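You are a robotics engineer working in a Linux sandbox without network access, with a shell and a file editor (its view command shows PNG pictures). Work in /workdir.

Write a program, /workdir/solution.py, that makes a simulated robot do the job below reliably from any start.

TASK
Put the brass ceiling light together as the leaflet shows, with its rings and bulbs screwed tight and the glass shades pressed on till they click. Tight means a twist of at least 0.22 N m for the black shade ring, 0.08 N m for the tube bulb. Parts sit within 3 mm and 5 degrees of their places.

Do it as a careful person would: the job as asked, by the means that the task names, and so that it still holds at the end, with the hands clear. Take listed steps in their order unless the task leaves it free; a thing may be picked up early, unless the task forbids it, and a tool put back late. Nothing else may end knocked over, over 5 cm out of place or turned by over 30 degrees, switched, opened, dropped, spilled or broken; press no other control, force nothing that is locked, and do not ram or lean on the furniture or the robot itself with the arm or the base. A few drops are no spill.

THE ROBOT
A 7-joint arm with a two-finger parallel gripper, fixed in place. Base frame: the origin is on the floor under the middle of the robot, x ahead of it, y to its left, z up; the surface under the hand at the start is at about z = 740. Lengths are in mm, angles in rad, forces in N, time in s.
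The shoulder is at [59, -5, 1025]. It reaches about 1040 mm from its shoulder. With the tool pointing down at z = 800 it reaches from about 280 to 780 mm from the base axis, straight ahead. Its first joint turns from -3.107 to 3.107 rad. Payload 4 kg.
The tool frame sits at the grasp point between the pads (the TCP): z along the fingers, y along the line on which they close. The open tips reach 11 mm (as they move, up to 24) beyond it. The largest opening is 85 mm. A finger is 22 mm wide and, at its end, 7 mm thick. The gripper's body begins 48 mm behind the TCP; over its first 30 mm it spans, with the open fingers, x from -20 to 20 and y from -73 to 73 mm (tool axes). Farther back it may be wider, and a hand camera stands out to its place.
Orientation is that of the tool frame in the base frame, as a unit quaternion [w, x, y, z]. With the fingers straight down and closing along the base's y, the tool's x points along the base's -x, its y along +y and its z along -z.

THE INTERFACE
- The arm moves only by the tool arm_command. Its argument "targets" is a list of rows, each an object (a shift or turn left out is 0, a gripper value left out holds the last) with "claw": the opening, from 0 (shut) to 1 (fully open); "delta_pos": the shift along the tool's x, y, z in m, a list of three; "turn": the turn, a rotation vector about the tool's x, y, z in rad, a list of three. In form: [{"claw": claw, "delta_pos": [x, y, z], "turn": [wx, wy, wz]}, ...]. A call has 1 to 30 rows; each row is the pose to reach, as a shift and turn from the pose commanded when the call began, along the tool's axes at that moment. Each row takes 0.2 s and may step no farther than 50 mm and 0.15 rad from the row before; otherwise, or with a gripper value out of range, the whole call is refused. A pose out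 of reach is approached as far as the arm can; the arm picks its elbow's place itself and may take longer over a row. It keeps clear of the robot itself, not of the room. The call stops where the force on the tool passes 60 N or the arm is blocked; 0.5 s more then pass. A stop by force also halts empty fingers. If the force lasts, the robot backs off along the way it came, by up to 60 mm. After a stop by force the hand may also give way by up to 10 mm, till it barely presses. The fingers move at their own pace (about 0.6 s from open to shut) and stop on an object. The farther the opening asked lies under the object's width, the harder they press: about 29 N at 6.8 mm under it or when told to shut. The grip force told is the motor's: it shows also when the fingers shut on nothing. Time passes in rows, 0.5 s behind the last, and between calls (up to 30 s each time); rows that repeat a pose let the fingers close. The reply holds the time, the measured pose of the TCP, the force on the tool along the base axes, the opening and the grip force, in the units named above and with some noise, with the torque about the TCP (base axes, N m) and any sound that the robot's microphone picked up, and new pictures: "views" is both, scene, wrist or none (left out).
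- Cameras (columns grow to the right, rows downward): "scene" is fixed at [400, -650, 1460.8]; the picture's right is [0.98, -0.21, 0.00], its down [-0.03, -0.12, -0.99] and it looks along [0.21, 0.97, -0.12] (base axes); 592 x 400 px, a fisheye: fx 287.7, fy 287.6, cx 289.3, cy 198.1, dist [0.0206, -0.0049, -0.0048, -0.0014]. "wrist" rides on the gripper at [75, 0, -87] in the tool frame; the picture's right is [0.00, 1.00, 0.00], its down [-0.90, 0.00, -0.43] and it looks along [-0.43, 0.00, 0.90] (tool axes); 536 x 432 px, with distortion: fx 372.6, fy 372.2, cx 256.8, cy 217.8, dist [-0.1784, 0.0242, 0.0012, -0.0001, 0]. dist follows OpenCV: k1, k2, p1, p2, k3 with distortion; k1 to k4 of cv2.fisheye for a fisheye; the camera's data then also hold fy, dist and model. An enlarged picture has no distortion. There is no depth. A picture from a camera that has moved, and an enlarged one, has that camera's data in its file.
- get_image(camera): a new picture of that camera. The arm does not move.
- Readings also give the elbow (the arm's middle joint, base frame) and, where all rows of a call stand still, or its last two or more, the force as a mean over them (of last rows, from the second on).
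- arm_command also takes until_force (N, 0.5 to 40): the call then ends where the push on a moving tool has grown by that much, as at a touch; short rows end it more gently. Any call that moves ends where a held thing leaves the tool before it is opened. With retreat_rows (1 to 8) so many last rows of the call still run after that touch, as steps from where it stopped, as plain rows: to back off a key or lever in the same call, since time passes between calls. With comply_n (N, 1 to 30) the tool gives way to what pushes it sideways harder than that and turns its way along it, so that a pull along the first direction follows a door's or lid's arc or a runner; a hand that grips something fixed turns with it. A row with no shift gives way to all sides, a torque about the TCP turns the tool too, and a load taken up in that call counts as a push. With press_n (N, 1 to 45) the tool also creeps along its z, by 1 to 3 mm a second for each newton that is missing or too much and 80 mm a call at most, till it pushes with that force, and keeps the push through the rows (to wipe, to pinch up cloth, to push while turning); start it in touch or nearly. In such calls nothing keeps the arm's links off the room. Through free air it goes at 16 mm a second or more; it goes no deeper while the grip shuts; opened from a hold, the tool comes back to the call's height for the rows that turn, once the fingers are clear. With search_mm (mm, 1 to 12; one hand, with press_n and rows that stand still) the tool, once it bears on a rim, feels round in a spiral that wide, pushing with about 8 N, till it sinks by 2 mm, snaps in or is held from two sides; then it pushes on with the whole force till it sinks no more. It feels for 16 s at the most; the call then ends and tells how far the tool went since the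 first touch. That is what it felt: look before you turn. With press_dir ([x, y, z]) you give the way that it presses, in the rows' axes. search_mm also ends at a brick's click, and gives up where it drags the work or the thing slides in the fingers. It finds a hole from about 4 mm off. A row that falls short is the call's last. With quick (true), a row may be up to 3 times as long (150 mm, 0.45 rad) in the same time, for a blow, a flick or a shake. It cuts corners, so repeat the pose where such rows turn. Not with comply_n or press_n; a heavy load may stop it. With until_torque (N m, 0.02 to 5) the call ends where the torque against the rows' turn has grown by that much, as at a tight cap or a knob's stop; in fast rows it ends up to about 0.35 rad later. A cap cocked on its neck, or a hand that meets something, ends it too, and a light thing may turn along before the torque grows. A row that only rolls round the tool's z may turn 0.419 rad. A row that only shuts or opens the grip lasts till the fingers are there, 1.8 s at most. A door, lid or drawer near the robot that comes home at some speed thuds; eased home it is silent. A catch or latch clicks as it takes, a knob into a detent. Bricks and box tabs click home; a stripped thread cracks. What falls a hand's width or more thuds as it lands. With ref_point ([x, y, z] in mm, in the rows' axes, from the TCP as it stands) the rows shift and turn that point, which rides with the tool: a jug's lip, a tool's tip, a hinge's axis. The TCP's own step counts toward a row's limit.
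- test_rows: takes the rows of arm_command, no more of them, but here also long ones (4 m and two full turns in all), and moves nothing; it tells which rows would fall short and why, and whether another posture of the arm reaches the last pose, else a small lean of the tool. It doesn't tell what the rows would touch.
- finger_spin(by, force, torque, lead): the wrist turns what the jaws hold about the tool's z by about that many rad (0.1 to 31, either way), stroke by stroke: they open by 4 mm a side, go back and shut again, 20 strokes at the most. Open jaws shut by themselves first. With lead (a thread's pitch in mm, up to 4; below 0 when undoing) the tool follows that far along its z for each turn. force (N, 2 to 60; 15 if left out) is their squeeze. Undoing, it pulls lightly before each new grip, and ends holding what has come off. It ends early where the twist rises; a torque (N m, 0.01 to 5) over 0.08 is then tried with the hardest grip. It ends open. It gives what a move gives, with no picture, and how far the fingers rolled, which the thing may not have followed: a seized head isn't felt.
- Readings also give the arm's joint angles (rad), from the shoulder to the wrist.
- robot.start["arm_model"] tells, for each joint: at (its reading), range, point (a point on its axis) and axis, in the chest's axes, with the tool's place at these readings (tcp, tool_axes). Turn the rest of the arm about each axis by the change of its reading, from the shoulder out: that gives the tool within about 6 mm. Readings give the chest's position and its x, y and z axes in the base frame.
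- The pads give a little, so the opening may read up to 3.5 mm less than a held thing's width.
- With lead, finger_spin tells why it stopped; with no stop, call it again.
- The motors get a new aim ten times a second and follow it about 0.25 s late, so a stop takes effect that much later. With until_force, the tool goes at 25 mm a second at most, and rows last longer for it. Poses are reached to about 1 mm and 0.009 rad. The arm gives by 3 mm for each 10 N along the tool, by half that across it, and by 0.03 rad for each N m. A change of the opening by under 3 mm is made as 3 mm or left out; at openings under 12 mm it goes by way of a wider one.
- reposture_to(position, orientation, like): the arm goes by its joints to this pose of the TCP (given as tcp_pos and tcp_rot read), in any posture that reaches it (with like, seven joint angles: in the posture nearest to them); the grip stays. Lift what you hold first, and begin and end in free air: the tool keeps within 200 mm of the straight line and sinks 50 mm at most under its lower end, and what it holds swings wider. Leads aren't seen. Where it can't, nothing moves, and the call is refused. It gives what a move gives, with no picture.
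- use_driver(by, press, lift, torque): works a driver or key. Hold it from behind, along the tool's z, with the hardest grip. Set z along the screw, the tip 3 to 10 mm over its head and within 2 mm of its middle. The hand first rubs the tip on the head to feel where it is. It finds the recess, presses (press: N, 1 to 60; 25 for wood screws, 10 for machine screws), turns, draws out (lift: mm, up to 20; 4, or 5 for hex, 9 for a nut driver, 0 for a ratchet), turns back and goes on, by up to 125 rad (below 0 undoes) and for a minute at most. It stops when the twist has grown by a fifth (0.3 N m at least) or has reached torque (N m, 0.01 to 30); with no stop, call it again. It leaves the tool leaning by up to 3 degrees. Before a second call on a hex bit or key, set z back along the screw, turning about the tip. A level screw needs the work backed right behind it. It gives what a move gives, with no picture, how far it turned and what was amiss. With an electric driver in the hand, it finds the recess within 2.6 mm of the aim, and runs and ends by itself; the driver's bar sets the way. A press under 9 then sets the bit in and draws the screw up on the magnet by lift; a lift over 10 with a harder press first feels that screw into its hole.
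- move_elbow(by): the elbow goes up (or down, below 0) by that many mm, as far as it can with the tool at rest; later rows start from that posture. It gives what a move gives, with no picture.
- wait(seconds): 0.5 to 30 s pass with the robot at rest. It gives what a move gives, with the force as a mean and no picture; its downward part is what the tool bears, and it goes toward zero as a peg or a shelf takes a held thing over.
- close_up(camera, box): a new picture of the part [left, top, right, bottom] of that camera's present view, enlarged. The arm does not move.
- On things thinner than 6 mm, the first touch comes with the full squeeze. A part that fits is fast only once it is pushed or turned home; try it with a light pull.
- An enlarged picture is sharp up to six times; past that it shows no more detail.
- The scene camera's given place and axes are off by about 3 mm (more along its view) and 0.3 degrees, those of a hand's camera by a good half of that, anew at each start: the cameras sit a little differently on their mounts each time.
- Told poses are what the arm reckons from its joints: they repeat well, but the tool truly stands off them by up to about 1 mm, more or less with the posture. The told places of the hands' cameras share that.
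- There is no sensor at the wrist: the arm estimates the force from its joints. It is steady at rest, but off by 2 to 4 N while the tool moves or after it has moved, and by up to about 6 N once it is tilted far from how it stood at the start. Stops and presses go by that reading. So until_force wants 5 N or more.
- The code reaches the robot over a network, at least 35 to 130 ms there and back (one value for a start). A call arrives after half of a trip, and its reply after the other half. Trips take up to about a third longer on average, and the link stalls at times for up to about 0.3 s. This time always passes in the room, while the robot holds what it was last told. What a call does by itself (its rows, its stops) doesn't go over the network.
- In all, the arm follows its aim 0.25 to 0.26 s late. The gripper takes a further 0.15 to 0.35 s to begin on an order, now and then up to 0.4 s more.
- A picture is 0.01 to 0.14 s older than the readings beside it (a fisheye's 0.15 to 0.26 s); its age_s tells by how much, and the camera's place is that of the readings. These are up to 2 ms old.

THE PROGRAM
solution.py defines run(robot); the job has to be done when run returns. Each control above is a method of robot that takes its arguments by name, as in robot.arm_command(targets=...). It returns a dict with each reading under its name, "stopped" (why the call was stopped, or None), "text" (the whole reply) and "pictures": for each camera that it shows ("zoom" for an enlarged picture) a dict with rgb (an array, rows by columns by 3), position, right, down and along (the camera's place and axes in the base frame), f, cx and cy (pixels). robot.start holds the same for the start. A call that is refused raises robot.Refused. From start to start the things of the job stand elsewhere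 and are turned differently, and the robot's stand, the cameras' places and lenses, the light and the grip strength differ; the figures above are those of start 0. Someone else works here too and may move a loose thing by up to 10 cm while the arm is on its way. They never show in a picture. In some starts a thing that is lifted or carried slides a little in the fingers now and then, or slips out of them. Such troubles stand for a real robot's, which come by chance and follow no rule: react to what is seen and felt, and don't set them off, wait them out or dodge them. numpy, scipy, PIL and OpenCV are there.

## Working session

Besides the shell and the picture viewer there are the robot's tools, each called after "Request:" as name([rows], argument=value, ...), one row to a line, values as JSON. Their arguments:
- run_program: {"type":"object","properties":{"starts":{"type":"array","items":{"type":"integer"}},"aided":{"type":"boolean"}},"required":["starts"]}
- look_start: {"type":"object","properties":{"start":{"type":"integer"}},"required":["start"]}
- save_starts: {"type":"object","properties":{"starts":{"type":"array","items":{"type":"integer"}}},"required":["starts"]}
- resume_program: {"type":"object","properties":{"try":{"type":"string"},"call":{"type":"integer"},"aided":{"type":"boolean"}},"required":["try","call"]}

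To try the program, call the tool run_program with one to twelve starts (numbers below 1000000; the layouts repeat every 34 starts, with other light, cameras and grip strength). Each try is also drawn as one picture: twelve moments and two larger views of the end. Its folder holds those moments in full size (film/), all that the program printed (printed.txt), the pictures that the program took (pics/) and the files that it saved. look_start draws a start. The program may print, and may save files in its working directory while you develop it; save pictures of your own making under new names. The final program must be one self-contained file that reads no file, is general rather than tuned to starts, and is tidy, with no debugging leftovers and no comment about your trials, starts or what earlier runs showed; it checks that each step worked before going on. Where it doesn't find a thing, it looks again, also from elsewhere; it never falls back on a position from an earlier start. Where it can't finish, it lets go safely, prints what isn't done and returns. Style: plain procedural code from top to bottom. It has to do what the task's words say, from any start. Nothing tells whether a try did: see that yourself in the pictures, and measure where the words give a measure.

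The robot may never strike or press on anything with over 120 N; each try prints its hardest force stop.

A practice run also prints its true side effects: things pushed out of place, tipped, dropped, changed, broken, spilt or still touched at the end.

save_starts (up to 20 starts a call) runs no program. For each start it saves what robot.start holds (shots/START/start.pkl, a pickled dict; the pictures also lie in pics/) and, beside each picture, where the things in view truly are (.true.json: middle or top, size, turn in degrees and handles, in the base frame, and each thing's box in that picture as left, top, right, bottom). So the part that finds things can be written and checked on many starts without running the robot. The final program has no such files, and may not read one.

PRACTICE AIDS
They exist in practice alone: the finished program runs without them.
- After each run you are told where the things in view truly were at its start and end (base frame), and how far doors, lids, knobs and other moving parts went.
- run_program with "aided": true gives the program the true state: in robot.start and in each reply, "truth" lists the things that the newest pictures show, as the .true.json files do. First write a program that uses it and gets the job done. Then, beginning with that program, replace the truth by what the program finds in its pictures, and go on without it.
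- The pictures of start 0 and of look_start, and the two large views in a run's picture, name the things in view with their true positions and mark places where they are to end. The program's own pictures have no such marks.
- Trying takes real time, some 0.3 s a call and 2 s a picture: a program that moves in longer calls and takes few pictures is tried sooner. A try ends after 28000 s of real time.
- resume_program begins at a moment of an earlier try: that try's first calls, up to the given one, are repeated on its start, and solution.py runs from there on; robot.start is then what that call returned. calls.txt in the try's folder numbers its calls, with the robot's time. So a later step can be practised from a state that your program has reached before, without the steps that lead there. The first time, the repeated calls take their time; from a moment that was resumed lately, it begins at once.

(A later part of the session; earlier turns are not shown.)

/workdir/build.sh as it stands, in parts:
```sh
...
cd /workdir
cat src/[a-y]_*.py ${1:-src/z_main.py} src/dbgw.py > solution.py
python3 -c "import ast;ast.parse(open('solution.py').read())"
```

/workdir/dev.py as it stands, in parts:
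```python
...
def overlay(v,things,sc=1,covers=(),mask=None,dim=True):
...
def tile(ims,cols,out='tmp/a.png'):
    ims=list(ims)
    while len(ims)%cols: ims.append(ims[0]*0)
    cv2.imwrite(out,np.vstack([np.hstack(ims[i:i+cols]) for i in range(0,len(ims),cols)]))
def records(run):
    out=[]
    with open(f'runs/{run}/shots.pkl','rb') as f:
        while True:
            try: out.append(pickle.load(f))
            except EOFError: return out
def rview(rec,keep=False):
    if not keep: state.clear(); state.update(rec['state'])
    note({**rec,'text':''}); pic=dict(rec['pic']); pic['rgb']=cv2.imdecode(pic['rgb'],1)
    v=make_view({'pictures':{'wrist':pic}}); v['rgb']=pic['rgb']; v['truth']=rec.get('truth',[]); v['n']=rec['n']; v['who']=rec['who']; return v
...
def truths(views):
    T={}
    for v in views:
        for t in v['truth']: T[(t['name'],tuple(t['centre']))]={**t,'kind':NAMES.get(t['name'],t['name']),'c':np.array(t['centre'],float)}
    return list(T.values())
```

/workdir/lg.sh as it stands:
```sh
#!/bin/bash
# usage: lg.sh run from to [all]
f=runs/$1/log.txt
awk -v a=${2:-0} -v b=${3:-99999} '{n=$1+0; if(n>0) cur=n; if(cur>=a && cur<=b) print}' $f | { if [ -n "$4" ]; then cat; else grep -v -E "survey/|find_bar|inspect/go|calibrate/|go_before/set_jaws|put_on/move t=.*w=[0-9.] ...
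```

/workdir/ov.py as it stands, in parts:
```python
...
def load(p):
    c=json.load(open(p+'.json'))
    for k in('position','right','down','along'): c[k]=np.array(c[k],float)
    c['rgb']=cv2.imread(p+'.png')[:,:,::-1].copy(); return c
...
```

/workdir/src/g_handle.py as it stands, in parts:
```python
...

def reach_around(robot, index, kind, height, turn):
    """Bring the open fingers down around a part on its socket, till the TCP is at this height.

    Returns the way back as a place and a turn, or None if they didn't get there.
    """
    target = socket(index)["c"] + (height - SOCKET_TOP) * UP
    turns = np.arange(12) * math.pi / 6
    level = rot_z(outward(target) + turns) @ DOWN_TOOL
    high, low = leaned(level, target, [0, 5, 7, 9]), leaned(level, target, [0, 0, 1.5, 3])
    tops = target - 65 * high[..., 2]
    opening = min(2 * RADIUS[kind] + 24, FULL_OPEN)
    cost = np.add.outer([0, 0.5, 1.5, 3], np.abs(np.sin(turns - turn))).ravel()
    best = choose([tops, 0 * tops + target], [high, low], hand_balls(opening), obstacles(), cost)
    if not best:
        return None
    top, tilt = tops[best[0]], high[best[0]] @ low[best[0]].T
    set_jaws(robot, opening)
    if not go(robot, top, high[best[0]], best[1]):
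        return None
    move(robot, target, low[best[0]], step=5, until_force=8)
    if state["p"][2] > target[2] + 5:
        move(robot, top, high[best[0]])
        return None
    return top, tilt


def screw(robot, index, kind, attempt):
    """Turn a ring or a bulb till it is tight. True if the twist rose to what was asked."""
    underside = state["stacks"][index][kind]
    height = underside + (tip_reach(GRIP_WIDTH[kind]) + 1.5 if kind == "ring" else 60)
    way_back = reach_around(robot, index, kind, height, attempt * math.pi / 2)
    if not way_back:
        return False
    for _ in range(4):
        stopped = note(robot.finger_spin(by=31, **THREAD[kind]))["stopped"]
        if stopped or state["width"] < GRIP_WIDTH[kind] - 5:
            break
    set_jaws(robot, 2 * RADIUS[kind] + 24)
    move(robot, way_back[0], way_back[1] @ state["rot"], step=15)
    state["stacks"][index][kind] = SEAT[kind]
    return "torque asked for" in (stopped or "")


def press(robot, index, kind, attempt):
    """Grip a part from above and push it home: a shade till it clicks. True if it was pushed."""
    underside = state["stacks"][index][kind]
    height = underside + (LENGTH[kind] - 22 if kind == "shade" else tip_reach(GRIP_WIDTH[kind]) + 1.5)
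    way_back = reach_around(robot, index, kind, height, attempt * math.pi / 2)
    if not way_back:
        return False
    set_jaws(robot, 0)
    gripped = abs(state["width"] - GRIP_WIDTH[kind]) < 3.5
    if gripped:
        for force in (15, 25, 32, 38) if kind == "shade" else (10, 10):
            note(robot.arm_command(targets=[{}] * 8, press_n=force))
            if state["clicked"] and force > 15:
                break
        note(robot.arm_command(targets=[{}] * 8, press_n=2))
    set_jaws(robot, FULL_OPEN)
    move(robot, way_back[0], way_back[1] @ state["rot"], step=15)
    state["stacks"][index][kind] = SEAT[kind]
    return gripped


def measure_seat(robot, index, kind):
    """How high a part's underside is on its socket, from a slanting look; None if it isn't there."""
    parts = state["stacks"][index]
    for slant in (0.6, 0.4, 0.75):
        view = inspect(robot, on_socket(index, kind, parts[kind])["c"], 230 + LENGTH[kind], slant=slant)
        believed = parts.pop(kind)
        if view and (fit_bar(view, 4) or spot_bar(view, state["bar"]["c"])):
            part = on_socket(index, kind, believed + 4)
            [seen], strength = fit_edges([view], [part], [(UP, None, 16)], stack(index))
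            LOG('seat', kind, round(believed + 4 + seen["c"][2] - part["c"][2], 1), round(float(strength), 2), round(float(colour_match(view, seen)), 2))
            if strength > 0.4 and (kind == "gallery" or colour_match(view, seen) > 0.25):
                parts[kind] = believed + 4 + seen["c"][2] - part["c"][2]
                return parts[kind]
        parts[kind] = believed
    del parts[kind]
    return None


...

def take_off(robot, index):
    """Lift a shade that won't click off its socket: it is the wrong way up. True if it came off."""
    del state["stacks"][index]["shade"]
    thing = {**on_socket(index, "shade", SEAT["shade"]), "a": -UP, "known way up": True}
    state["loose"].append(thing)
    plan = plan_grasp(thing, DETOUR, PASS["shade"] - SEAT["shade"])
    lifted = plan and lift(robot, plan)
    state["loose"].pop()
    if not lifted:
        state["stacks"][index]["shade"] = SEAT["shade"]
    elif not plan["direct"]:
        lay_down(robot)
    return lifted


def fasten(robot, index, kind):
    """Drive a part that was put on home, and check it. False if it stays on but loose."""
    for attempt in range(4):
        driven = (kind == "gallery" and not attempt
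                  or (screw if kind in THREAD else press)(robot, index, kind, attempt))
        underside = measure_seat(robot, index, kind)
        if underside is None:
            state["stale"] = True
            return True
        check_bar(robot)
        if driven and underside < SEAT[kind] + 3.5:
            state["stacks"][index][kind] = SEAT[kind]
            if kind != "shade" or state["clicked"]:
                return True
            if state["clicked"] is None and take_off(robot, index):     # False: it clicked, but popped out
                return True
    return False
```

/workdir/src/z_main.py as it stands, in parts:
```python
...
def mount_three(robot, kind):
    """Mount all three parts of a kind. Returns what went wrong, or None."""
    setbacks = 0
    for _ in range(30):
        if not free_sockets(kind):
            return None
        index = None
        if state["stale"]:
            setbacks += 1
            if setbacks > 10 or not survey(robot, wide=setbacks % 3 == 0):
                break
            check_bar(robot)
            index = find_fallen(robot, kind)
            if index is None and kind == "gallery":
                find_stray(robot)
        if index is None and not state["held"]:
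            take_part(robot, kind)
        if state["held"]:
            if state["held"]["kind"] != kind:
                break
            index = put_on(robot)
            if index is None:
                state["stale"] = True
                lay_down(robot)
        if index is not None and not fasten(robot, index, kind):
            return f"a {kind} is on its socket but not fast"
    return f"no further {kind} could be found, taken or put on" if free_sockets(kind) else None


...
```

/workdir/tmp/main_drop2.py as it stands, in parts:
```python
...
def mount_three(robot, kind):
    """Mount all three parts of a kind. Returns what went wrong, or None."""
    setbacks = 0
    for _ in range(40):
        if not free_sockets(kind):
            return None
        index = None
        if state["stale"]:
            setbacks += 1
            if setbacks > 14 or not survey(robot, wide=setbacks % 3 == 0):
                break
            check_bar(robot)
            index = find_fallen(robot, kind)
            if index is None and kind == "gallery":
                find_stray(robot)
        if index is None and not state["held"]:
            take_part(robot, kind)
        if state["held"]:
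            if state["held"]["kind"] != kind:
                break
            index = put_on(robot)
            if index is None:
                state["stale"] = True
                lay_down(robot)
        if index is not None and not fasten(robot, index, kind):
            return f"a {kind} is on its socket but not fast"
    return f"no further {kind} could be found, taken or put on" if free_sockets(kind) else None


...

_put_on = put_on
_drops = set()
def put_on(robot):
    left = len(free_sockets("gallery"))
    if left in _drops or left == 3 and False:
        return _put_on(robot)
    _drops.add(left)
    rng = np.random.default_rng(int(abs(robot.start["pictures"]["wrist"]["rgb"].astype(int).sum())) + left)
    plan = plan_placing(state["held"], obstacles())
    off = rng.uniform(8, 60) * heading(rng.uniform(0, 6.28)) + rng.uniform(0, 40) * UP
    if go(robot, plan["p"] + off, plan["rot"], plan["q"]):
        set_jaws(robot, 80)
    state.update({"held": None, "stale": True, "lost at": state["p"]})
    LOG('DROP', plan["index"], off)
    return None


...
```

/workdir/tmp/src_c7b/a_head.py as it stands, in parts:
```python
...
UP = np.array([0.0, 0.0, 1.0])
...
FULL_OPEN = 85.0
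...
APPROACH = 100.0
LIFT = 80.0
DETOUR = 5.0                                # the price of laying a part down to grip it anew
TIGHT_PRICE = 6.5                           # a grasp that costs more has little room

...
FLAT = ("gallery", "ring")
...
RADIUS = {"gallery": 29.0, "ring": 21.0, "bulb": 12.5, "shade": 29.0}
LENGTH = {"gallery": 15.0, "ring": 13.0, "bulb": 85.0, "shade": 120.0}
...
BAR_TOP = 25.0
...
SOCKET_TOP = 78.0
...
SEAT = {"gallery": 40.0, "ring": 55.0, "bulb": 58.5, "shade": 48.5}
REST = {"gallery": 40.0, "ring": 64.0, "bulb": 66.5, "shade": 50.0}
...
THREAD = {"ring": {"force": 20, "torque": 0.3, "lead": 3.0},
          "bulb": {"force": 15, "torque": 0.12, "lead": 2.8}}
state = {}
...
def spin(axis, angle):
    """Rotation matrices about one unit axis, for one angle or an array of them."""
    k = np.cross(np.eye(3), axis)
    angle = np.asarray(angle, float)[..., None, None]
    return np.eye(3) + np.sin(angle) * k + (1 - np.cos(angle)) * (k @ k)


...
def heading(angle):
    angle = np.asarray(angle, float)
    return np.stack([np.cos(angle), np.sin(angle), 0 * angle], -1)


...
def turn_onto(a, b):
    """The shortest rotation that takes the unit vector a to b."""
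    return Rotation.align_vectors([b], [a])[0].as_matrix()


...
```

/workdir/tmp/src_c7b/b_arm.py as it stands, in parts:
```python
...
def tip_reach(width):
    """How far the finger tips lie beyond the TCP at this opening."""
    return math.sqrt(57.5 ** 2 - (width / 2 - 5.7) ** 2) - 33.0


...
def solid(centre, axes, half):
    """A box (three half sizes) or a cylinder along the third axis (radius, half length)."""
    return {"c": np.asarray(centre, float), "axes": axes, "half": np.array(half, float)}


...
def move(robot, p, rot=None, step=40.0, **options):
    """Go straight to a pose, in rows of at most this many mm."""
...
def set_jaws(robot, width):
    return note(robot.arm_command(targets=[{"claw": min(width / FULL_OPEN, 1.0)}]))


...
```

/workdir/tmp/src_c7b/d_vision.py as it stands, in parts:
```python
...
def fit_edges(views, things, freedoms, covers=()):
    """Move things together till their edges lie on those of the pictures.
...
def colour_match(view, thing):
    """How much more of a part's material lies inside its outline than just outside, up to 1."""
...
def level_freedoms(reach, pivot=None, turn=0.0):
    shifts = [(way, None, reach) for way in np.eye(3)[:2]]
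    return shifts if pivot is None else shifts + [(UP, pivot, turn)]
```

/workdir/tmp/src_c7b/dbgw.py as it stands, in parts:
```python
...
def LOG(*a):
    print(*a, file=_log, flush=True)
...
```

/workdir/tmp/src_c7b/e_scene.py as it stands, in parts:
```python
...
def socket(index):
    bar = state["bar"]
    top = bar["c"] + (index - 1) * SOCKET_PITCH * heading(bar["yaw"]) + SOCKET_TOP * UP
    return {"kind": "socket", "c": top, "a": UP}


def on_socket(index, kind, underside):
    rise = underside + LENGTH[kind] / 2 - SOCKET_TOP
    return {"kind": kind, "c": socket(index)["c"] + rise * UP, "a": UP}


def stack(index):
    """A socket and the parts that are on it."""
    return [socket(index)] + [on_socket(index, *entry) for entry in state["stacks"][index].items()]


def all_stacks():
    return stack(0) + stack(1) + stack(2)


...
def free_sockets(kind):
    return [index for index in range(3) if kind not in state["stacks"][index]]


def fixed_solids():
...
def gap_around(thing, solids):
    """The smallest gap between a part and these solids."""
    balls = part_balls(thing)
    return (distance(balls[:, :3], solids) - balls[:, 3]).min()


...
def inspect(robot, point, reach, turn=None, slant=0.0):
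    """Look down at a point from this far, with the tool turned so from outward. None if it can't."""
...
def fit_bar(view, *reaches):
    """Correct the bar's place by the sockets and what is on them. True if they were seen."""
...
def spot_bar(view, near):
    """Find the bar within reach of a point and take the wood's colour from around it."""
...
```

```bash
cd /workdir && cat > tmp/v42.py <<'EOF'
exec(open('dev.py').read())
R=records('033_start42')
ims=[]
for r in R:
    if r['n'] in (182,184,186) or (160<r['n']<180 and 'pick' in r['who']):
        v=rview(r); print(r['n'],r['who'])
        ims.append(overlay(v,[],1))
        for t in v['truth']:
            if 'gallery' in t['name']: print('   ',{k:t[k] for k in t if k not in('box','name','size')})
tile(ims,2)
EOF
python3 tmp/v42.py; W=170 ./lg.sh 033_start42 165 196 all | cut -c1-170
```

```text
168 assemble/mount_three/take_part/pick/look
    {'centre': [527.0, -142.0, 762.0], 'yaw': -31.0, 'tilt': 33, 'foot_top_z': [735.0, 790.0]}
    {'centre': [608.0, -93.0, 772.0], 'yaw': -153.0, 'tilt': 180, 'foot_top_z': [765.0, 780.0]}
    {'centre': [586.0, -29.0, 787.0], 'yaw': 151.0, 'tilt': 0, 'foot_top_z': [780.0, 795.0]}
182 mount_three/fasten/measure_seat/inspect/look
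    {'centre': [586.0, 81.0, 816.0], 'yaw': 47.0, 'tilt': 34, 'foot_top_z': [787.0, 845.0]}
    {'centre': [608.0, -93.0, 772.0], 'yaw': -153.0, 'tilt': 180, 'foot_top_z': [765.0, 780.0]}
    {'centre': [586.0, -29.0, 787.0], 'yaw': 151.0, 'tilt': 0, 'foot_top_z': [780.0, 795.0]}
184 mount_three/fasten/check_bar/inspect/look
    {'centre': [586.0, 81.0, 816.0], 'yaw': 47.0, 'tilt': 34, 'foot_top_z': [787.0, 845.0]}
    {'centre': [608.0, -93.0, 772.0], 'yaw': -153.0, 'tilt': 180, 'foot_top_z': [765.0, 780.0]}
    {'centre': [586.0, -29.0, 787.0], 'yaw': 151.0, 'tilt': 0, 'foot_top_z': [780.0, 795.0]}
 165 find_stray/inspect/look t=369 p=[590.4, -88.0, 937.5] F=[0.2, 0.8, -2.0] w=85.3 
stray [585.45 -94.01 773.03] 3 {'gallery', 'c': ([607.94, -94.44, 771.44]), 'a': ([ 0. , -0.01, -1. ])} 0.57015514
 166 pick/go_before/set_jaws t=375 p=[590.4, -88.0, 937.6] F=[0.2, 0.7, -2.0] w=78.3 
 167 go/travel/sweep t=378 p=[527.6, -146.5, 861.7] F=[-0.6, 0.6, -0.4] w=78.3 
 168 pick/look t=378 p=[527.7, -146.8, 862.3] F=[-0.5, 0.6, -0.7] w=78.3 
 169 pick/lift/grip/go_before/set_jaws t=380 p=[527.7, -146.8, 862.2] F=[-0.4, 0.5, -0.8] w=78.3 
 170 go/travel/sweep t=381 p=[530.4, -143.6, 861.3] F=[-0.2, 0.2, -0.9] w=78.3 
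 171 pick/lift/grip/move t=385 p=[530.4, -144.9, 761.4] F=[0.1, 0.5, -1.3] w=78.3 uf8 
 172 pick/lift/grip/set_jaws t=387 p=[530.4, -145.0, 761.3] F=[0.2, 0.3, -1.1] w=57.1 
 173 pick/lift/move t=391 p=[530.5, -145.3, 841.9] F=[-0.6, 0.6, -1.8] w=57.1 uf12 
 174 go/travel/sweep t=392 p=[544.7, -144.6, 886.4] F=[-0.9, -0.9, -1.7] w=57.1 
 175 go/travel/sweep t=396 p=[600.8, 86.5, 914.8] F=[0.3, 0.6, -1.6] w=57.1 
 176 go/travel/sweep t=397 p=[588.5, 84.0, 860.8] F=[-0.9, 1.1, -1.0] w=57.1 
 177 put_on/put_on/move t=398 p=[588.2, 84.9, 860.6] F=[-0.7, 0.7, -1.3] w=57.1 
 178 put_on/put_on/move t=401 p=[586.7, 84.0, 819.8] F=[-2.1, -0.3, -0.4] w=57.1 uf7 TOUCH r16
underside gallery 59.0 (0, 0)
 179 put_on/put_on/let_go/set_jaws t=402 p=[588.1, 84.0, 820.1] F=[0.0, 0.9, -1.2] w=73.9 
 180 put_on/put_on/let_go/move t=404 p=[588.2, 83.3, 881.0] F=[-0.6, 0.0, -0.1] w=73.9 
 181 go/travel/sweep t=405 p=[541.3, 86.5, 929.7] F=[0.1, 0.3, -0.4] w=73.9 
 182 measure_seat/inspect/look t=406 p=[541.6, 86.6, 930.0] F=[0.2, 0.1, -0.1] w=73.9 
seat gallery 32.4 0.46 -0.08
 183 go/travel/sweep t=410 p=[553.6, -35.4, 1057.8] F=[0.2, -0.3, -1.1] w=73.9 
 184 check_bar/inspect/look t=411 p=[554.1, -35.2, 1057.8] F=[-0.2, -0.6, -1.1] w=73.9 
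 185 pick/go_before/set_jaws t=413 p=[554.1, -35.2, 1057.9] F=[-0.3, -0.5, -1.2] w=77.9 
 186 go/travel/sweep t=415 p=[607.6, -93.4, 884.7] F=[-0.6, 1.2, 0.6] w=77.9 
 187 pick/look t=416 p=[607.3, -92.6, 884.5] F=[-0.6, 1.4, 0.2] w=77.9 
 188 pick/lift/grip/go_before/set_jaws t=417 p=[607.3, -92.6, 884.5] F=[-0.6, 1.4, 0.2] w=77.9 
 189 go/travel/sweep t=418 p=[607.9, -92.9, 885.5] F=[-0.3, 1.0, -1.4] w=77.9 
 190 pick/lift/grip/move t=423 p=[608.4, -93.3, 784.4] F=[0.4, 0.6, -0.3] w=77.9 uf8 
 191 pick/lift/grip/set_jaws t=425 p=[608.6, -93.5, 784.9] F=[-0.2, 0.7, -1.4] w=57.5 
 192 pick/lift/move t=428 p=[608.7, -93.7, 865.1] F=[-0.6, 0.8, -1.2] w=57.5 uf12 
 193 go/travel/sweep t=432 p=[514.6, 298.4, 1068.8] F=[-0.8, 1.8, -2.4] w=57.5 
 194 lay_down/inspect/look t=433 p=[514.4, 298.1, 1068.7] F=[-0.8, 2.0, -2.6] w=57.5 
 195 go/travel/sweep t=437 p=[526.0, 328.1, 840.6] F=[0.0, -0.1, -1.8] w=57.5 
 196 lay_down/move t=442 p=[526.2, 328.7, 759.8] F=[-0.3, -0.1, -0.2] w=57.5 uf7 TOUCH r23
```

```bash
cd /workdir && cat tmp/stray1.py; grep -c "^stray" runs/033_start*/log.txt | tr '\n' ' '; ls tmp | head -100 | tr '\n' ' '
```

```text
exec(open('dev.py').read())
ims=[]
for s in map(int,sys.argv[1:]):
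    R=records(f'032_start{s}')
    k=[i for i,r in enumerate(R) if r['who'].startswith('_run_code')][0]
    T=[t for t in truths([{'truth':R[k]['truth']}]) if t['kind']=='gallery']
    over=[rview(r) for r in R[k-11:k-1]]
    near=[rview(r) for r in R[k+1:]]
    cal=[rview(r) for r in R if 'calibrate' in r['who']][:3]
    rview(R[k]); state['overview']=over
    G=[t for t in state['loose'] if t['kind']=='gallery']
    print('start',s)
    state['loose']=[t for t in state['loose'] if t['kind']!='gallery' or gap_around(t,obstacles(t))>8]
    for seed in stray_places([t for t in state['loose'] if t['kind']=='gallery']):
        t=min(T,key=lambda t:np.linalg.norm(t['c']-seed),default=None)
        V=[v for v in near if t and np.linalg.norm(project(v,t['c'])-project(v,v['position']+v['rot']@SIGHT*260))<15 and np.linalg.norm(t['c']-seed)<45]
        if not V and seed[2]>765: V=cal; t=None
        msg=f"   seed {seed} off {t['c']-seed if t else None}"
        if V:
            t0=time.process_time(); f,sc=fit_stray(V,seed)
            msg+=f" fit err {f['c']-(t['c'] if t else seed)} a {f['a']} score {sc:.3f} cpu {time.process_time()-t0:.0f}"
        print(msg,flush=True)
runs/033_start34/log.txt:6 runs/033_start35/log.txt:6 runs/033_start36/log.txt:7 runs/033_start37/log.txt:6 runs/033_start38/log.txt:8 runs/033_start39/log.txt:6 runs/033_start40/log.txt:5 runs/033_start41/log.txt:19 runs/033_start42/log.txt:3 runs/033_start43/log.txt:6 runs/033_start44/log.txt:13 runs/033_start46/log.txt:11 a.png barfit.py bf1.pkl bf2.pkl bf_rep.py c1.py c2.py c3.py c4.py c5.py c6.py c7.py c8.py h1.py h2.py h3.py h4.py h5.py lay.png lay.py log.txt m1 m19 m2 m20 m24 m28 m29 m3 m30 m31 m4 m5 m6 m65 m7 m_scene.png m_wrist.png main1.py main_drop.py main_drop2.py main_e1.py main_e2.py main_e3.py main_f.py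 main_t.py mast.png mock.py mock0.py mont.py o1.txt o2.txt p1.py p10.py p2.py p3.py p4.py p5.py p6.py p7.py p8.py p9.py s0.py shrink.py side.py slips.py src_c3 src_c5a src_c6a src_c6b src_c7a src_c7b state15.pkl state19.pkl state30.pkl state31.pkl state33.pkl state4.pkl stray0.py stray1.py stray2.py sum.sh t1.py t2.py t3.py t4.py t5.py t6.py t7.py t8.py v2.py v42.py v427.py w1.py 
```

View /workdir/tmp/a.png

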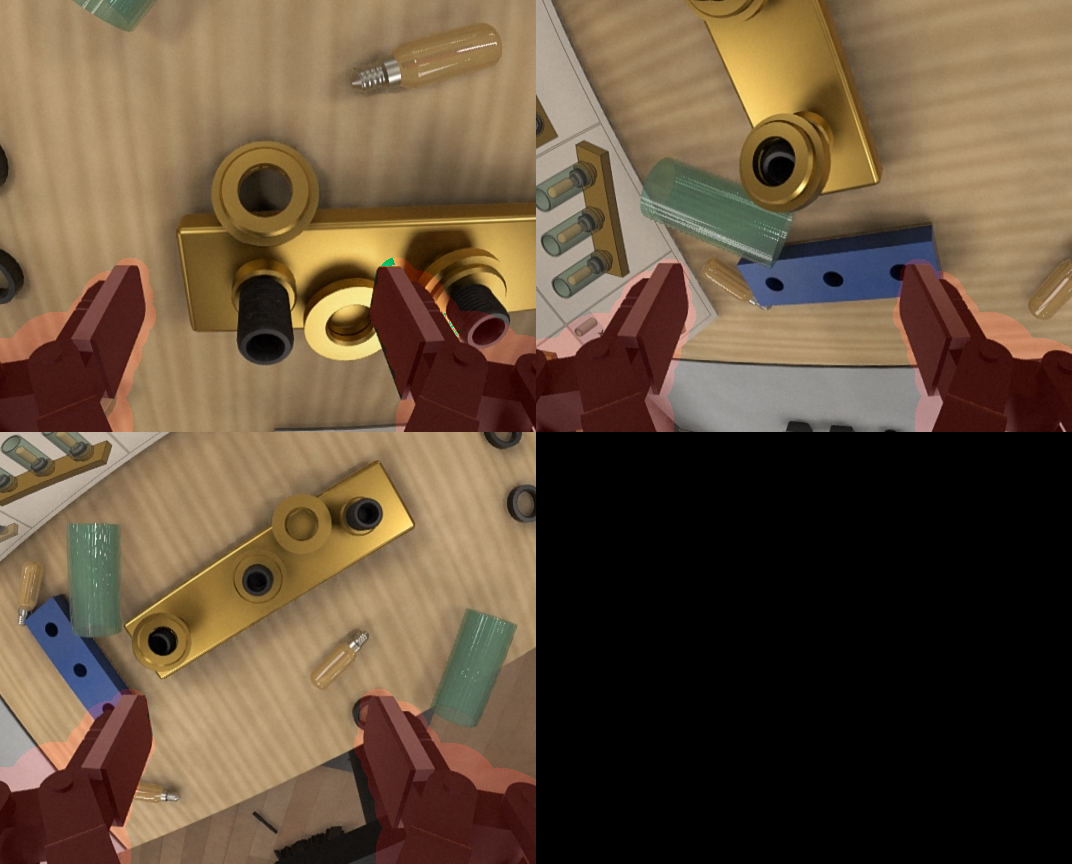

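```bash
cd /workdir && cat > tmp/stray3.py <<'EOF'
exec(open('dev.py').read())
import pickle
def fit_all(views, point):
    ways = heading(0.9 * np.arange(7))
    starts = [(point, UP)] + [(point + 24 * way, UP) for way in ways]
    starts += [(point + 22 * math.sin(tilt) * UP, spin(way, tilt) @ UP) for tilt in (0.5, 1.0) for way in ways]
    solids, fits = fixed_solids() + [solid([0, 0, state["table"] - 50], np.eye(3), (2000, 50))], []
    for k,((centre, lean), side) in enumerate(itertools.product(starts, (1, -1))):
        thing = {"kind": "gallery", "c": centre, "a": side * lean}
        [thing], _ = fit_edges(views, [thing], level_freedoms(13), all_stacks())
        freedoms = [(way, None, 6) for way in np.eye(3)]
        freedoms += [(way, thing["c"], 0.25) for way in turn_onto(UP, lean).T[:2]]
        [thing], strength = fit_edges(views, [thing], freedoms, all_stacks())
        fits.append(dict(k=k//2,thing=thing, strength=strength, side=side, gap=gap_around(thing, solids), col=[colour_match(v,thing) for v in views]))
    return fits
out=[]
for s in map(int,sys.argv[2:]):
    R=records(f'033_start{s}')
    log=open(f'runs/033_start{s}/log.txt').read().split('\n')
    seen=set()
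    for i,l in enumerate(log):
        if l.startswith('stray'):
            place=np.array(re.search(r'\[([^\]]*)\]',l).group(1).split(),float)
            if place[2]<765: continue
            n=int(log[i-1].split()[0])
            recs=[r for r in R if r['n']<=n and 'find_stray' in r['who']][-3:]
            V=[rview(r) for r in recs]
            T=[t for t in truths(V) if t['kind']=='gallery']
            key=(tuple(np.round(place/20)),tuple(sorted(tuple(t['centre']) for t in T)))
            if key in seen: continue
            seen.add(key)
            fits=fit_all(V,place)
            out.append(dict(s=s,n=n,place=place,T=T,fits=fits,stacks=state['stacks']))
            pickle.dump(out,open(sys.argv[1],'wb'))
EOF
(python3 tmp/stray3.py tmp/st_a.pkl 41 34 35 36 37 38 > tmp/o1.txt 2>&1 &) ; python3 tmp/stray3.py tmp/st_b.pkl 39 40 42 43 44 46 > tmp/o2.txt 2>&1; cat tmp/o1.txt tmp/o2.txt
```

```text
(no output)
```

```bash
cd /workdir && sleep 45; pgrep -f stray3; cat > tmp/stray4.py <<'EOF'
exec(open('dev.py').read())
D=pickle.load(open('tmp/st_a.pkl','rb'))+pickle.load(open('tmp/st_b.pkl','rb'))
for d in D:
    T=[t for t in d['T'] if not(t['tilt']<3 and abs(t['c'][2]-787)<2) and np.linalg.norm(t['c']-d['place'])<55]
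    sc=lambda f:f['strength']+0.04*f['side']+0.03*min(f['gap']+3,0)
    def desc(f):
        t=f['thing']; e=min([np.linalg.norm(x['c']-t['c']) for x in d['T']],default=99)
        return f"{sc(f):.2f} e{e:4.0f} tilt{np.degrees(np.arccos(t['a'][2])):4.0f} z{t['c'][2]:4.0f} gap{f['gap']:5.1f}"
    flat=max([f for f in d['fits'] if f['k']<8],key=sc); t1=max([f for f in d['fits'] if 8<=f['k']<15],key=sc); t2=max([f for f in d['fits'] if 15<=f['k']],key=sc)
    print(d['s'],'|',desc(flat),'|',desc(t1),'|',desc(t2),'|',[(t['tilt'],int(t['c'][2])) for t in T])
EOF
python3 tmp/stray4.py
```

```text
41 | 0.25 e 133 tilt  10 z 773 gap -4.3 | 0.28 e 132 tilt  16 z 779 gap -2.0 | 0.29 e 137 tilt  57 z 788 gap -3.3 | []
41 | 0.22 e 201 tilt  11 z 772 gap -4.9 | 0.27 e 195 tilt  18 z 780 gap -0.0 | 0.27 e 201 tilt  40 z 790 gap  2.6 | []
41 | 0.26 e  54 tilt  10 z 773 gap -3.8 | 0.28 e  57 tilt  32 z 785 gap -1.3 | 0.30 e  52 tilt  70 z 791 gap -4.1 | []
41 | 0.45 e  20 tilt   1 z 770 gap -3.2 | 0.51 e   1 tilt 148 z 783 gap -4.5 | 0.43 e   5 tilt 136 z 783 gap -4.5 | [(147, 784)]
41 | 0.37 e  10 tilt 176 z 777 gap -5.0 | 0.30 e  52 tilt  23 z 783 gap -2.9 | 0.27 e  57 tilt  41 z 790 gap  0.5 | []
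41 | 0.42 e  19 tilt   1 z 772 gap -1.7 | 0.49 e   1 tilt 148 z 783 gap -5.4 | 0.42 e  18 tilt  79 z 789 gap -4.2 | [(147, 784)]
34 | 0.31 e 121 tilt   3 z 772 gap -3.8 | 0.34 e 114 tilt  23 z 779 gap -1.5 | 0.36 e 123 tilt  67 z 789 gap -3.7 | []
34 | 0.68 e   1 tilt   0 z 772 gap -0.8 | 0.36 e  55 tilt  19 z 784 gap  1.4 | 0.48 e  30 tilt  66 z 796 gap  4.5 | [(0, 772)]
34 | 0.33 e  54 tilt   8 z 773 gap -1.9 | 0.33 e  55 tilt  28 z 783 gap -1.8 | 0.34 e  55 tilt  55 z 793 gap -0.0 | []
34 | 0.36 e  55 tilt   7 z 774 gap -3.2 | 0.37 e  57 tilt  18 z 782 gap -0.6 | 0.40 e  50 tilt  60 z 796 gap -1.1 | []
35 | 0.33 e 175 tilt   0 z 770 gap -2.7 | 0.33 e 216 tilt  30 z 783 gap -1.0 | 0.31 e 212 tilt  48 z 791 gap -0.5 | []
35 | 0.32 e  86 tilt   3 z 773 gap -2.6 | 0.34 e  89 tilt  28 z 781 gap -2.7 | 0.33 e  91 tilt  57 z 791 gap  0.0 | []
35 | 0.30 e  46 tilt   7 z 773 gap -2.1 | 0.32 e  51 tilt  33 z 783 gap -2.8 | 0.32 e  41 tilt  48 z 792 gap -2.1 | []
35 | 0.32 e  71 tilt   1 z 771 gap -3.2 | 0.33 e  76 tilt  17 z 780 gap -0.6 | 0.34 e  77 tilt  57 z 790 gap -0.1 | []
36 | 0.64 e   2 tilt   0 z 773 gap  0.7 | 0.41 e  34 tilt  25 z 783 gap -3.0 | 0.49 e  21 tilt  57 z 791 gap  0.8 | [(0, 772)]
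36 | 0.33 e  82 tilt  11 z 772 gap -4.8 | 0.38 e  76 tilt  31 z 783 gap -0.6 | 0.38 e  79 tilt  59 z 791 gap -0.1 | []
36 | 0.40 e  54 tilt   8 z 774 gap -2.6 | 0.41 e  56 tilt  24 z 783 gap  2.0 | 0.42 e  64 tilt  57 z 790 gap -0.5 | []
36 | 0.34 e  80 tilt  11 z 773 gap -3.6 | 0.35 e  76 tilt  15 z 781 gap -2.7 | 0.38 e  39 tilt  46 z 792 gap -2.0 | []
36 | 0.32 e  55 tilt  10 z 773 gap -3.1 | 0.33 e  55 tilt  18 z 784 gap -3.4 | 0.37 e  40 tilt  48 z 792 gap -2.3 | []
37 | 0.30 e  52 tilt   7 z 773 gap -2.5 | 0.31 e  83 tilt  21 z 778 gap -3.4 | 0.37 e  76 tilt  62 z 789 gap -3.2 | []
37 | 0.27 e  78 tilt  13 z 773 gap -4.8 | 0.35 e  80 tilt  29 z 781 gap -2.7 | 0.34 e  77 tilt  57 z 790 gap -0.6 | []
37 | 0.31 e  46 tilt   3 z 773 gap -0.8 | 0.30 e  48 tilt  30 z 785 gap -3.2 | 0.31 e  36 tilt  65 z 793 gap -2.3 | []
37 | 0.35 e  53 tilt   8 z 774 gap -2.2 | 0.39 e  47 tilt  23 z 783 gap -2.6 | 0.50 e  43 tilt  71 z 793 gap  0.1 | []
38 | 0.35 e  99 tilt   3 z 772 gap -1.7 | 0.36 e  99 tilt  26 z 782 gap -1.3 | 0.35 e  99 tilt  68 z 791 gap -4.4 | []
38 | 0.31 e  99 tilt   8 z 772 gap -3.5 | 0.36 e  99 tilt  29 z 781 gap -2.3 | 0.43 e  99 tilt  72 z 790 gap -2.4 | []
38 | 0.33 e  47 tilt   1 z 772 gap -1.1 | 0.35 e  78 tilt  21 z 780 gap -2.1 | 0.34 e  79 tilt  56 z 791 gap -1.3 | []
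38 | 0.33 e  81 tilt   0 z 771 gap -3.4 | 0.35 e  73 tilt  35 z 783 gap -1.9 | 0.36 e  83 tilt  67 z 790 gap -3.3 | []
38 | 0.32 e  55 tilt   8 z 773 gap -2.2 | 0.33 e  56 tilt  31 z 782 gap -1.0 | 0.33 e  41 tilt  42 z 793 gap -0.3 | []
38 | 0.34 e  80 tilt   8 z 773 gap -2.2 | 0.35 e  79 tilt  30 z 780 gap -3.3 | 0.35 e  42 tilt  43 z 794 gap  0.4 | []
39 | 0.63 e   1 tilt   1 z 773 gap -0.3 | 0.38 e  35 tilt  28 z 780 gap -3.4 | 0.49 e  17 tilt  57 z 787 gap -2.7 | [(0, 772)]
39 | 0.33 e  81 tilt   3 z 773 gap -3.2 | 0.34 e  75 tilt  27 z 781 gap -1.8 | 0.34 e  78 tilt  58 z 787 gap -3.9 | []
39 | 0.62 e   2 tilt 179 z 772 gap -0.1 | 0.34 e  38 tilt  19 z 783 gap -0.4 | 0.36 e  38 tilt  56 z 791 gap  1.7 | [(180, 772)]
39 | 0.35 e  57 tilt   3 z 775 gap -0.5 | 0.35 e  56 tilt  24 z 779 gap -1.7 | 0.34 e  52 tilt  47 z 791 gap  2.7 | []
39 | 0.27 e  46 tilt   7 z 772 gap -3.3 | 0.31 e  54 tilt  22 z 784 gap -2.1 | 0.32 e  56 tilt  43 z 795 gap -0.3 | []
40 | 0.23 e  84 tilt  10 z 772 gap -4.4 | 0.27 e  76 tilt  26 z 779 gap -2.8 | 0.30 e  82 tilt  53 z 787 gap -2.3 | []
40 | 0.25 e  42 tilt   4 z 773 gap -1.0 | 0.29 e  73 tilt  34 z 782 gap -2.6 | 0.27 e  49 tilt  41 z 795 gap  5.2 | []
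42 | 0.55 e   2 tilt 179 z 771 gap -0.8 | 0.39 e  18 tilt  28 z 779 gap -3.9 | 0.43 e  24 tilt  74 z 793 gap  0.7 | [(180, 772)]
42 | 0.57 e   2 tilt 179 z 771 gap -0.4 | 0.35 e  24 tilt  29 z 784 gap  0.5 | 0.39 e  51 tilt  70 z 788 gap -4.9 | [(180, 772)]
42 | 0.61 e   2 tilt   3 z 771 gap -2.6 | 0.56 e   3 tilt  14 z 775 gap -2.9 | 0.47 e  23 tilt  67 z 791 gap -1.3 | [(0, 772)]
43 | 0.34 e  99 tilt   4 z 771 gap -3.2 | 0.35 e  99 tilt  31 z 780 gap -3.3 | 0.39 e  99 tilt  67 z 793 gap -2.3 | []
43 | 0.33 e  99 tilt   4 z 773 gap -3.9 | 0.34 e  99 tilt  27 z 784 gap  0.3 | 0.34 e  99 tilt  72 z 795 gap -4.3 | []
43 | 0.33 e  57 tilt   3 z 774 gap  0.2 | 0.36 e  66 tilt  15 z 783 gap  1.9 | 0.39 e  72 tilt  62 z 791 gap -0.0 | []
43 | 0.31 e  51 tilt  10 z 773 gap -3.4 | 0.32 e  48 tilt  26 z 784 gap -1.2 | 0.33 e  53 tilt  41 z 790 gap -2.0 | []
44 | 0.53 e   1 tilt   2 z 771 gap -2.3 | 0.48 e   3 tilt  14 z 775 gap -3.0 | 0.39 e  21 tilt  63 z 790 gap -1.9 | [(0, 772)]
44 | 0.53 e   1 tilt   1 z 772 gap -1.2 | 0.46 e   4 tilt  18 z 775 gap -4.2 | 0.38 e  19 tilt  51 z 790 gap  0.2 | [(0, 772)]
44 | 0.22 e  45 tilt  11 z 774 gap -3.5 | 0.22 e  73 tilt  17 z 784 gap -1.2 | 0.24 e  80 tilt  50 z 791 gap -2.5 | []
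44 | 0.59 e   1 tilt   1 z 773 gap -0.2 | 0.38 e  15 tilt  36 z 783 gap -2.9 | 0.41 e  22 tilt  58 z 793 gap -0.7 | [(0, 772)]
44 | 0.24 e  99 tilt   3 z 775 gap -0.6 | 0.27 e  99 tilt  28 z 782 gap -2.3 | 0.26 e  99 tilt  46 z 791 gap  2.0 | []
44 | 0.21 e  99 tilt   7 z 773 gap -2.3 | 0.23 e  99 tilt   9 z 784 gap -0.4 | 0.32 e  99 tilt  74 z 791 gap -2.5 | []
44 | 0.23 e  51 tilt   1 z 774 gap  0.2 | 0.22 e  57 tilt  18 z 784 gap -0.1 | 0.24 e  58 tilt  52 z 792 gap  1.5 | []
44 | 0.26 e  57 tilt   1 z 773 gap -4.7 | 0.27 e  60 tilt  21 z 783 gap -4.4 | 0.37 e  62 tilt  73 z 789 gap -3.8 | []
46 | 0.30 e 156 tilt   4 z 773 gap -0.8 | 0.29 e 162 tilt  29 z 783 gap -0.1 | 0.34 e 157 tilt  65 z 790 gap -1.7 | []
46 | 0.56 e   3 tilt 178 z 770 gap -2.1 | 0.31 e  15 tilt  34 z 779 gap -5.7 | 0.38 e  23 tilt  60 z 792 gap  1.4 | [(180, 772)]
46 | 0.64 e   2 tilt   1 z 772 gap -1.1 | 0.40 e  26 tilt  25 z 782 gap  0.7 | 0.46 e  20 tilt  65 z 787 gap -4.7 | [(180, 772), (0, 772)]
46 | 0.20 e  79 tilt 180 z 773 gap -1.3 | 0.29 e  80 tilt  20 z 779 gap -2.8 | 0.29 e  79 tilt  55 z 790 gap -0.6 | []
46 | 0.57 e   3 tilt 179 z 770 gap -1.6 | 0.32 e  41 tilt  21 z 779 gap -1.9 | 0.38 e  18 tilt  53 z 788 gap -0.9 | [(180, 772)]
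```

```bash
cd /workdir && grep -n "STOP" runs/031_start427/log.txt | grep -v "force on the tool changed\|torque asked" | cut -c1-330; n=$(grep "STOP" runs/031_start427/log.txt | grep -v "force on the tool changed\|torque asked" | head -1 | awk '{print $1}'); awk -v a=$((n-6)) -v b=$((n+4)) '{k=$1+0; if(k>0) cur=k; if(cur>=a && cur<=b) print}' runs/031_start427/log.txt | cut -c1-330; echo; grep -h "press_n': 2}" runs/03[01]_start*/log.txt | grep -o "F=\[[^]]*\]" | tr -d 'F=[],' | awk '{print int(sqrt($1*$1+$2*$2)/2)*2, int($3/2)*2}' | sort | uniq -c | sort -k2 -n | tr '\n' ';'
```

```text
42:  42 take_part/pick/lift/move t=106 p=[611.8, 61.1, 797.9] F=[0.9, -0.4, -1.6] w=24.1  {'until_force': 12} STOP stopped in row 8: the held thing left the tool; the commanded pose is now the measured one ['stopped in row 8: the held thing left the tool; the commanded pose is now the measured one']
96:  94 go/travel/sweep t=232 p=[458.1, 145.5, 895.0] F=[-1.3, -0.4, 0.1] w=2.5   STOP stopped in row 5: the held thing left the tool; the commanded pose is now the measured one ['stopped in row 5: the held thing left the tool; the commanded pose is now the measured one']
892: 822 assemble/mount_three/fasten/press t=2261 p=[491.8, 90.0, 880.0] F=[0.6, -0.6, 0.4] w=56.5  {'press_n': 2} STOP stopped in row 4: the force on the tool passed its limit at 60 N (the readings are from af ['mean force: [-2.24, -0.75, 20.58]', 'stops so far: 1, the hardest at 60 N', 'stopped in row 4: the force on the tool 
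  36 go/travel/sweep t=94 p=[616.4, 61.5, 861.6] F=[-0.6, 1.0, 0.4] w=78.1    
  37 assemble/mount_three/take_part/pick/look t=95 p=[616.4, 61.8, 861.9] F=[-0.6, 1.0, 0.2] w=78.1  {'views': 'wrist'}  ['mean force: [-0.6, 1.04, 0.21]']
  38 pick/lift/grip/go_before/set_jaws t=97 p=[616.4, 61.8, 861.8] F=[-0.6, 1.1, 0.3] w=78.1    ['mean force: [-0.62, 1.03, 0.22]']
  39 go/travel/sweep t=98 p=[613.3, 61.5, 862.0] F=[-0.5, 0.1, 0.6] w=78.1    
  40 pick/lift/grip/move t=102 p=[611.6, 60.8, 761.0] F=[-0.9, -0.8, 0.7] w=78.1  {'until_force': 8}  
  41 take_part/pick/lift/grip/set_jaws t=104 p=[611.5, 61.0, 761.7] F=[-0.8, -0.7, -0.1] w=58.0    ['mean force: [-0.8, -0.7, 0.2]']
  42 take_part/pick/lift/move t=106 p=[611.8, 61.1, 797.9] F=[0.9, -0.4, -1.6] w=24.1  {'until_force': 12} STOP stopped in row 8: the held thing left the tool; the commanded pose is now the measured one ['stopped in row 8: the held thing left the tool; the commanded pose is now the measured one']
  43 assemble/mount_three/survey/set_jaws t=108 p=[611.8, 61.2, 798.3] F=[0.8, -0.5, -0.9] w=85.0    ['mean force: [0.83, -0.49, -0.94]']
  44 go/travel/sweep t=114 p=[563.2, 229.7, 1179.3] F=[1.3, -0.1, -0.8] w=85.0    
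  45 mount_three/survey/find_bar/inspect/look t=115 p=[563.6, 229.6, 1178.7] F=[1.1, 0.1, -0.4] w=85.0  {'views': 'wrist'}  ['mean force: [1.11, 0.04, -0.35]']
  46 inspect/go/travel t=118 p=[489.8, 198.6, 1129.2] F=[0.9, 0.5, 0.1] w=85.0 R   

      8 0 0;     20 0 2;      1 2 4;     23 2 0;     46 2 2;      9 4 0;     11 4 2;
```

```bash
cd /workdir && awk -v a=817 -v b=826 '{k=$1+0; if(k>0) cur=k; if(cur>=a && cur<=b) print}' runs/031_start427/log.txt | sed -E 's/assemble.mount_three.//' | cut -c1-420; echo; grep -h -B2 "press_n': 2}" runs/031_start42[0-6]/log.txt | head -12 | sed -E 's/assemble.mount_three.//' | cut -c1-260
```

```text
 817 fasten/press/set_jaws t=2251 p=[491.0, 89.6, 887.8] F=[-0.2, 0.7, 1.0] w=56.9    ['mean force: [-0.34, 0.6, 1.08]']
 818 fasten/press t=2253 p=[491.9, 89.5, 887.6] F=[-2.5, 0.2, 15.5] w=56.9  {'press_n': 15}  ['mean force: [-2.58, -0.01, 13.59]']
 819 fasten/press t=2255 p=[493.0, 89.8, 881.1] F=[-2.0, -0.5, 21.3] w=56.5  {'press_n': 25}  ['mean force: [-2.91, -0.85, 21.09]']
 820 fasten/press t=2258 p=[493.1, 89.6, 880.4] F=[-4.7, 0.3, 29.6] w=56.5  {'press_n': 32}  ['mean force: [-4.26, -2.09, 30.77]']
 821 fasten/press t=2260 p=[492.7, 89.9, 879.8] F=[-7.0, -1.6, 38.1] w=56.9  {'press_n': 38}  ['mean force: [-6.56, -2.79, 37.21]']
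 822 fasten/press t=2261 p=[491.8, 90.0, 880.0] F=[0.6, -0.6, 0.4] w=56.5  {'press_n': 2} STOP stopped in row 4: the force on the tool passed its limit at 60 N (the readings are from af ['mean force: [-2.24, -0.75, 20.58]', 'stops so far: 1, the hardest at 60 N', 'stopped in row 4: the force on the tool passed its limit at 60 N (the readings are from after the stop); the commanded pose is now the measured one']
 823 fasten/press/set_jaws t=2262 p=[491.9, 90.0, 880.0] F=[0.9, -0.3, -0.7] w=85.3    ['mean force: [0.82, -0.37, -0.42]', 'stops so far: 1, the hardest at 60 N']
 824 mount_three/fasten/press/move t=2264 p=[490.9, 89.3, 954.1] F=[0.5, -0.8, 0.2] w=85.3    ['stops so far: 1, the hardest at 60 N']
 825 go/travel/sweep t=2269 p=[409.5, 56.4, 1084.1] F=[1.4, -1.5, -1.0] w=85.3    ['stops so far: 1, the hardest at 60 N']
 826 mount_three/fasten/measure_seat/inspect/look t=2269 p=[409.8, 56.6, 1083.8] F=[1.5, -1.4, -1.1] w=85.3  {'views': 'wrist'}  ['mean force: [1.51, -1.41, -1.08]', 'stops so far: 1, the hardest at 60 N']
seat shade 45.4 0.55 0.54
grep: runs/031_start42[0-6]/log.txt: No such file or directory
```

```bash
cd /workdir && cp -r src tmp/src_c8a && python3 - <<'EOF'
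import re
def sub(path, old, new):
    s=open(path).read(); assert s.count(old)==1,(path,old,s.count(old)); open(path,'w').write(s.replace(old,new))
sub('src/e_scene.py','''    starts = [(point, UP)] + [(point + 24 * way, UP) for way in ways]
    if point[2] < state["table"] + BAR_TOP:
        starts += [(point + 22 * math.sin(tilt) * UP, spin(way, tilt) @ UP) for tilt in (0.5, 1.0) for way in ways]
''','''    tilts = (0.5, 1.0) if point[2] < state["table"] + BAR_TOP else (0.5,)
    starts = [(point, UP)] + [(point + 24 * way, UP) for way in ways]
    starts += [(point + 22 * math.sin(tilt) * UP, spin(way, tilt) @ UP) for tilt in tilts for way in ways]
''')
g='src/g_handle.py'
sub(g,'''def reach_around(robot, index, kind, height, turn):
    """Bring the open fingers down around a part on its socket, till the TCP is at this height.

    Returns the way back as a place and a turn, or None if they didn't get there.
    """''','''def reach_around(robot, index, opening, height, attempt):
    """Bring the fingers, opened this wide, down around a socket till the TCP is at this height.

    Each attempt comes from another side. Returns the way back, or None if they didn't get there.
    """''')
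sub(g,'''    opening = min(2 * RADIUS[kind] + 24, FULL_OPEN)
    cost = np.add.outer([0, 0.5, 1.5, 3], np.abs(np.sin(turns - turn))).ravel()
''','''    cost = np.add.outer([0, 0.5, 1.5, 3], np.abs(np.sin(turns - attempt * math.pi / 2))).ravel()
''')
sub(g,'''    return top, tilt


def screw''','''    return top, tilt


def draw_back(robot, way_back):
    top, tilt = way_back
    move(robot, top, tilt @ state["rot"], step=15)


def screw''')
sub(g,'''    way_back = reach_around(robot, index, kind, height, attempt * math.pi / 2)
    if not way_back:
        return False
    for _ in range(4):''','''    opening = 2 * RADIUS[kind] + 24
    way_back = reach_around(robot, index, opening, height, attempt)
    if not way_back:
        return False
    for _ in range(4):''')
sub(g,'''    set_jaws(robot, 2 * RADIUS[kind] + 24)
    move(robot, way_back[0], way_back[1] @ state["rot"], step=15)
''','''    set_jaws(robot, opening)
    draw_back(robot, way_back)
''')
sub(g,'''    way_back = reach_around(robot, index, kind, height, attempt * math.pi / 2)
''','''    way_back = reach_around(robot, index, 2 * RADIUS[kind] + 24, height, attempt)
''')
sub(g,'''    set_jaws(robot, FULL_OPEN)
    move(robot, way_back[0], way_back[1] @ state["rot"], step=15)
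''','''    set_jaws(robot, FULL_OPEN)
    draw_back(robot, way_back)
''')
s=open(g).read()
a=s.index('def measure_seat'); b=s.index('def take_off')
s=s[:a]+'''def feel_seat(robot, index):
    """Push a gallery down with the finger tips, as it may hang askew. Returns its underside's height."""
    height = SEAT["gallery"] + LENGTH["gallery"] + tip_reach(STRADDLE)
    for attempt in range(2):
        way_back = reach_around(robot, index, STRADDLE, height + 3, attempt)
        if way_back:
            move(robot, state["p"] - 12 * UP, step=3, until_force=8)
            sunk = state["table"] + height - state["p"][2]
            LOG('felt', round(SEAT["gallery"] - sunk, 1))
            draw_back(robot, way_back)
            return SEAT["gallery"] - sunk if sunk < 5 else None
    return SOCKET_TOP


def see_seat(robot, index, kind):
    """Look at a part on its socket from a slant. Returns its underside's height."""
    parts = state["stacks"][index]
    for slant in (0.6, 0.4, 0.75):
        view = inspect(robot, on_socket(index, kind, parts[kind])["c"], 230 + LENGTH[kind], slant=slant)
        believed = parts.pop(kind)
        if view and (fit_bar(view, 4) or spot_bar(view, state["bar"]["c"])):
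            part = on_socket(index, kind, believed + 4)
            [seen], strength = fit_edges([view], [part], [(UP, None, 16)], stack(index))
            LOG('seat', kind, round(believed + 4 + seen["c"][2] - part["c"][2], 1), round(float(strength), 2), round(float(colour_match(view, seen)), 2))
            if strength > 0.4 and colour_match(view, seen) > 0.25:
                parts[kind] = believed + 4 + seen["c"][2] - part["c"][2]
                return parts[kind]
        parts[kind] = believed
    return None


def measure_seat(robot, index, kind):
    """How high a part's underside is on its socket; None if it isn't there after all."""
    underside = feel_seat(robot, index) if kind == "gallery" else see_seat(robot, index, kind)
    if underside is None:
        del state["stacks"][index][kind]
    return underside


def find_fallen(robot, kind):
    """The free socket that a lost part has fallen onto, or None. Flat parts are also gripped to make sure."""
    place = state.pop("lost at", None)
    for index in free_sockets(kind):
        if place is None or np.linalg.norm((place - socket(index)["c"])[:2]) > 110:
            continue
        state["stacks"][index][kind] = REST[kind]
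        if measure_seat(robot, index, kind) is not None:
            state["stacks"][index][kind] = REST[kind]
            if kind not in FLAT or press(robot, index, kind, 0):
                return index
            del state["stacks"][index][kind]
    return None


'''+s[b:]
open(g,'w').write(s)
sub(g,'''        driven = (kind == "gallery" and not attempt
                  or (screw if kind in THREAD else press)(robot, index, kind, attempt))
''','''        driven = kind == "gallery" or (screw if kind in THREAD else press)(robot, index, kind, attempt)
''')
sub('src/a_head.py','''LIFT = 80.0
''','''LIFT = 80.0
STRADDLE = 38.0                             # an opening that just passes a socket
''')
# drop test build from the present main
m=open('src/z_main.py').read().replace('range(30)','range(40)').replace('setbacks > 10','setbacks > 14')
d=open('tmp/main_drop2.py').read()
open('tmp/main_drop2.py','w').write(m+'\n\n'+d[d.index('_put_on = put_on'):].replace('rng.uniform(8, 60)','rng.uniform(2, 45)'))
EOF
./build.sh tmp/main_drop2.py && echo ok
```

```text
ok
```

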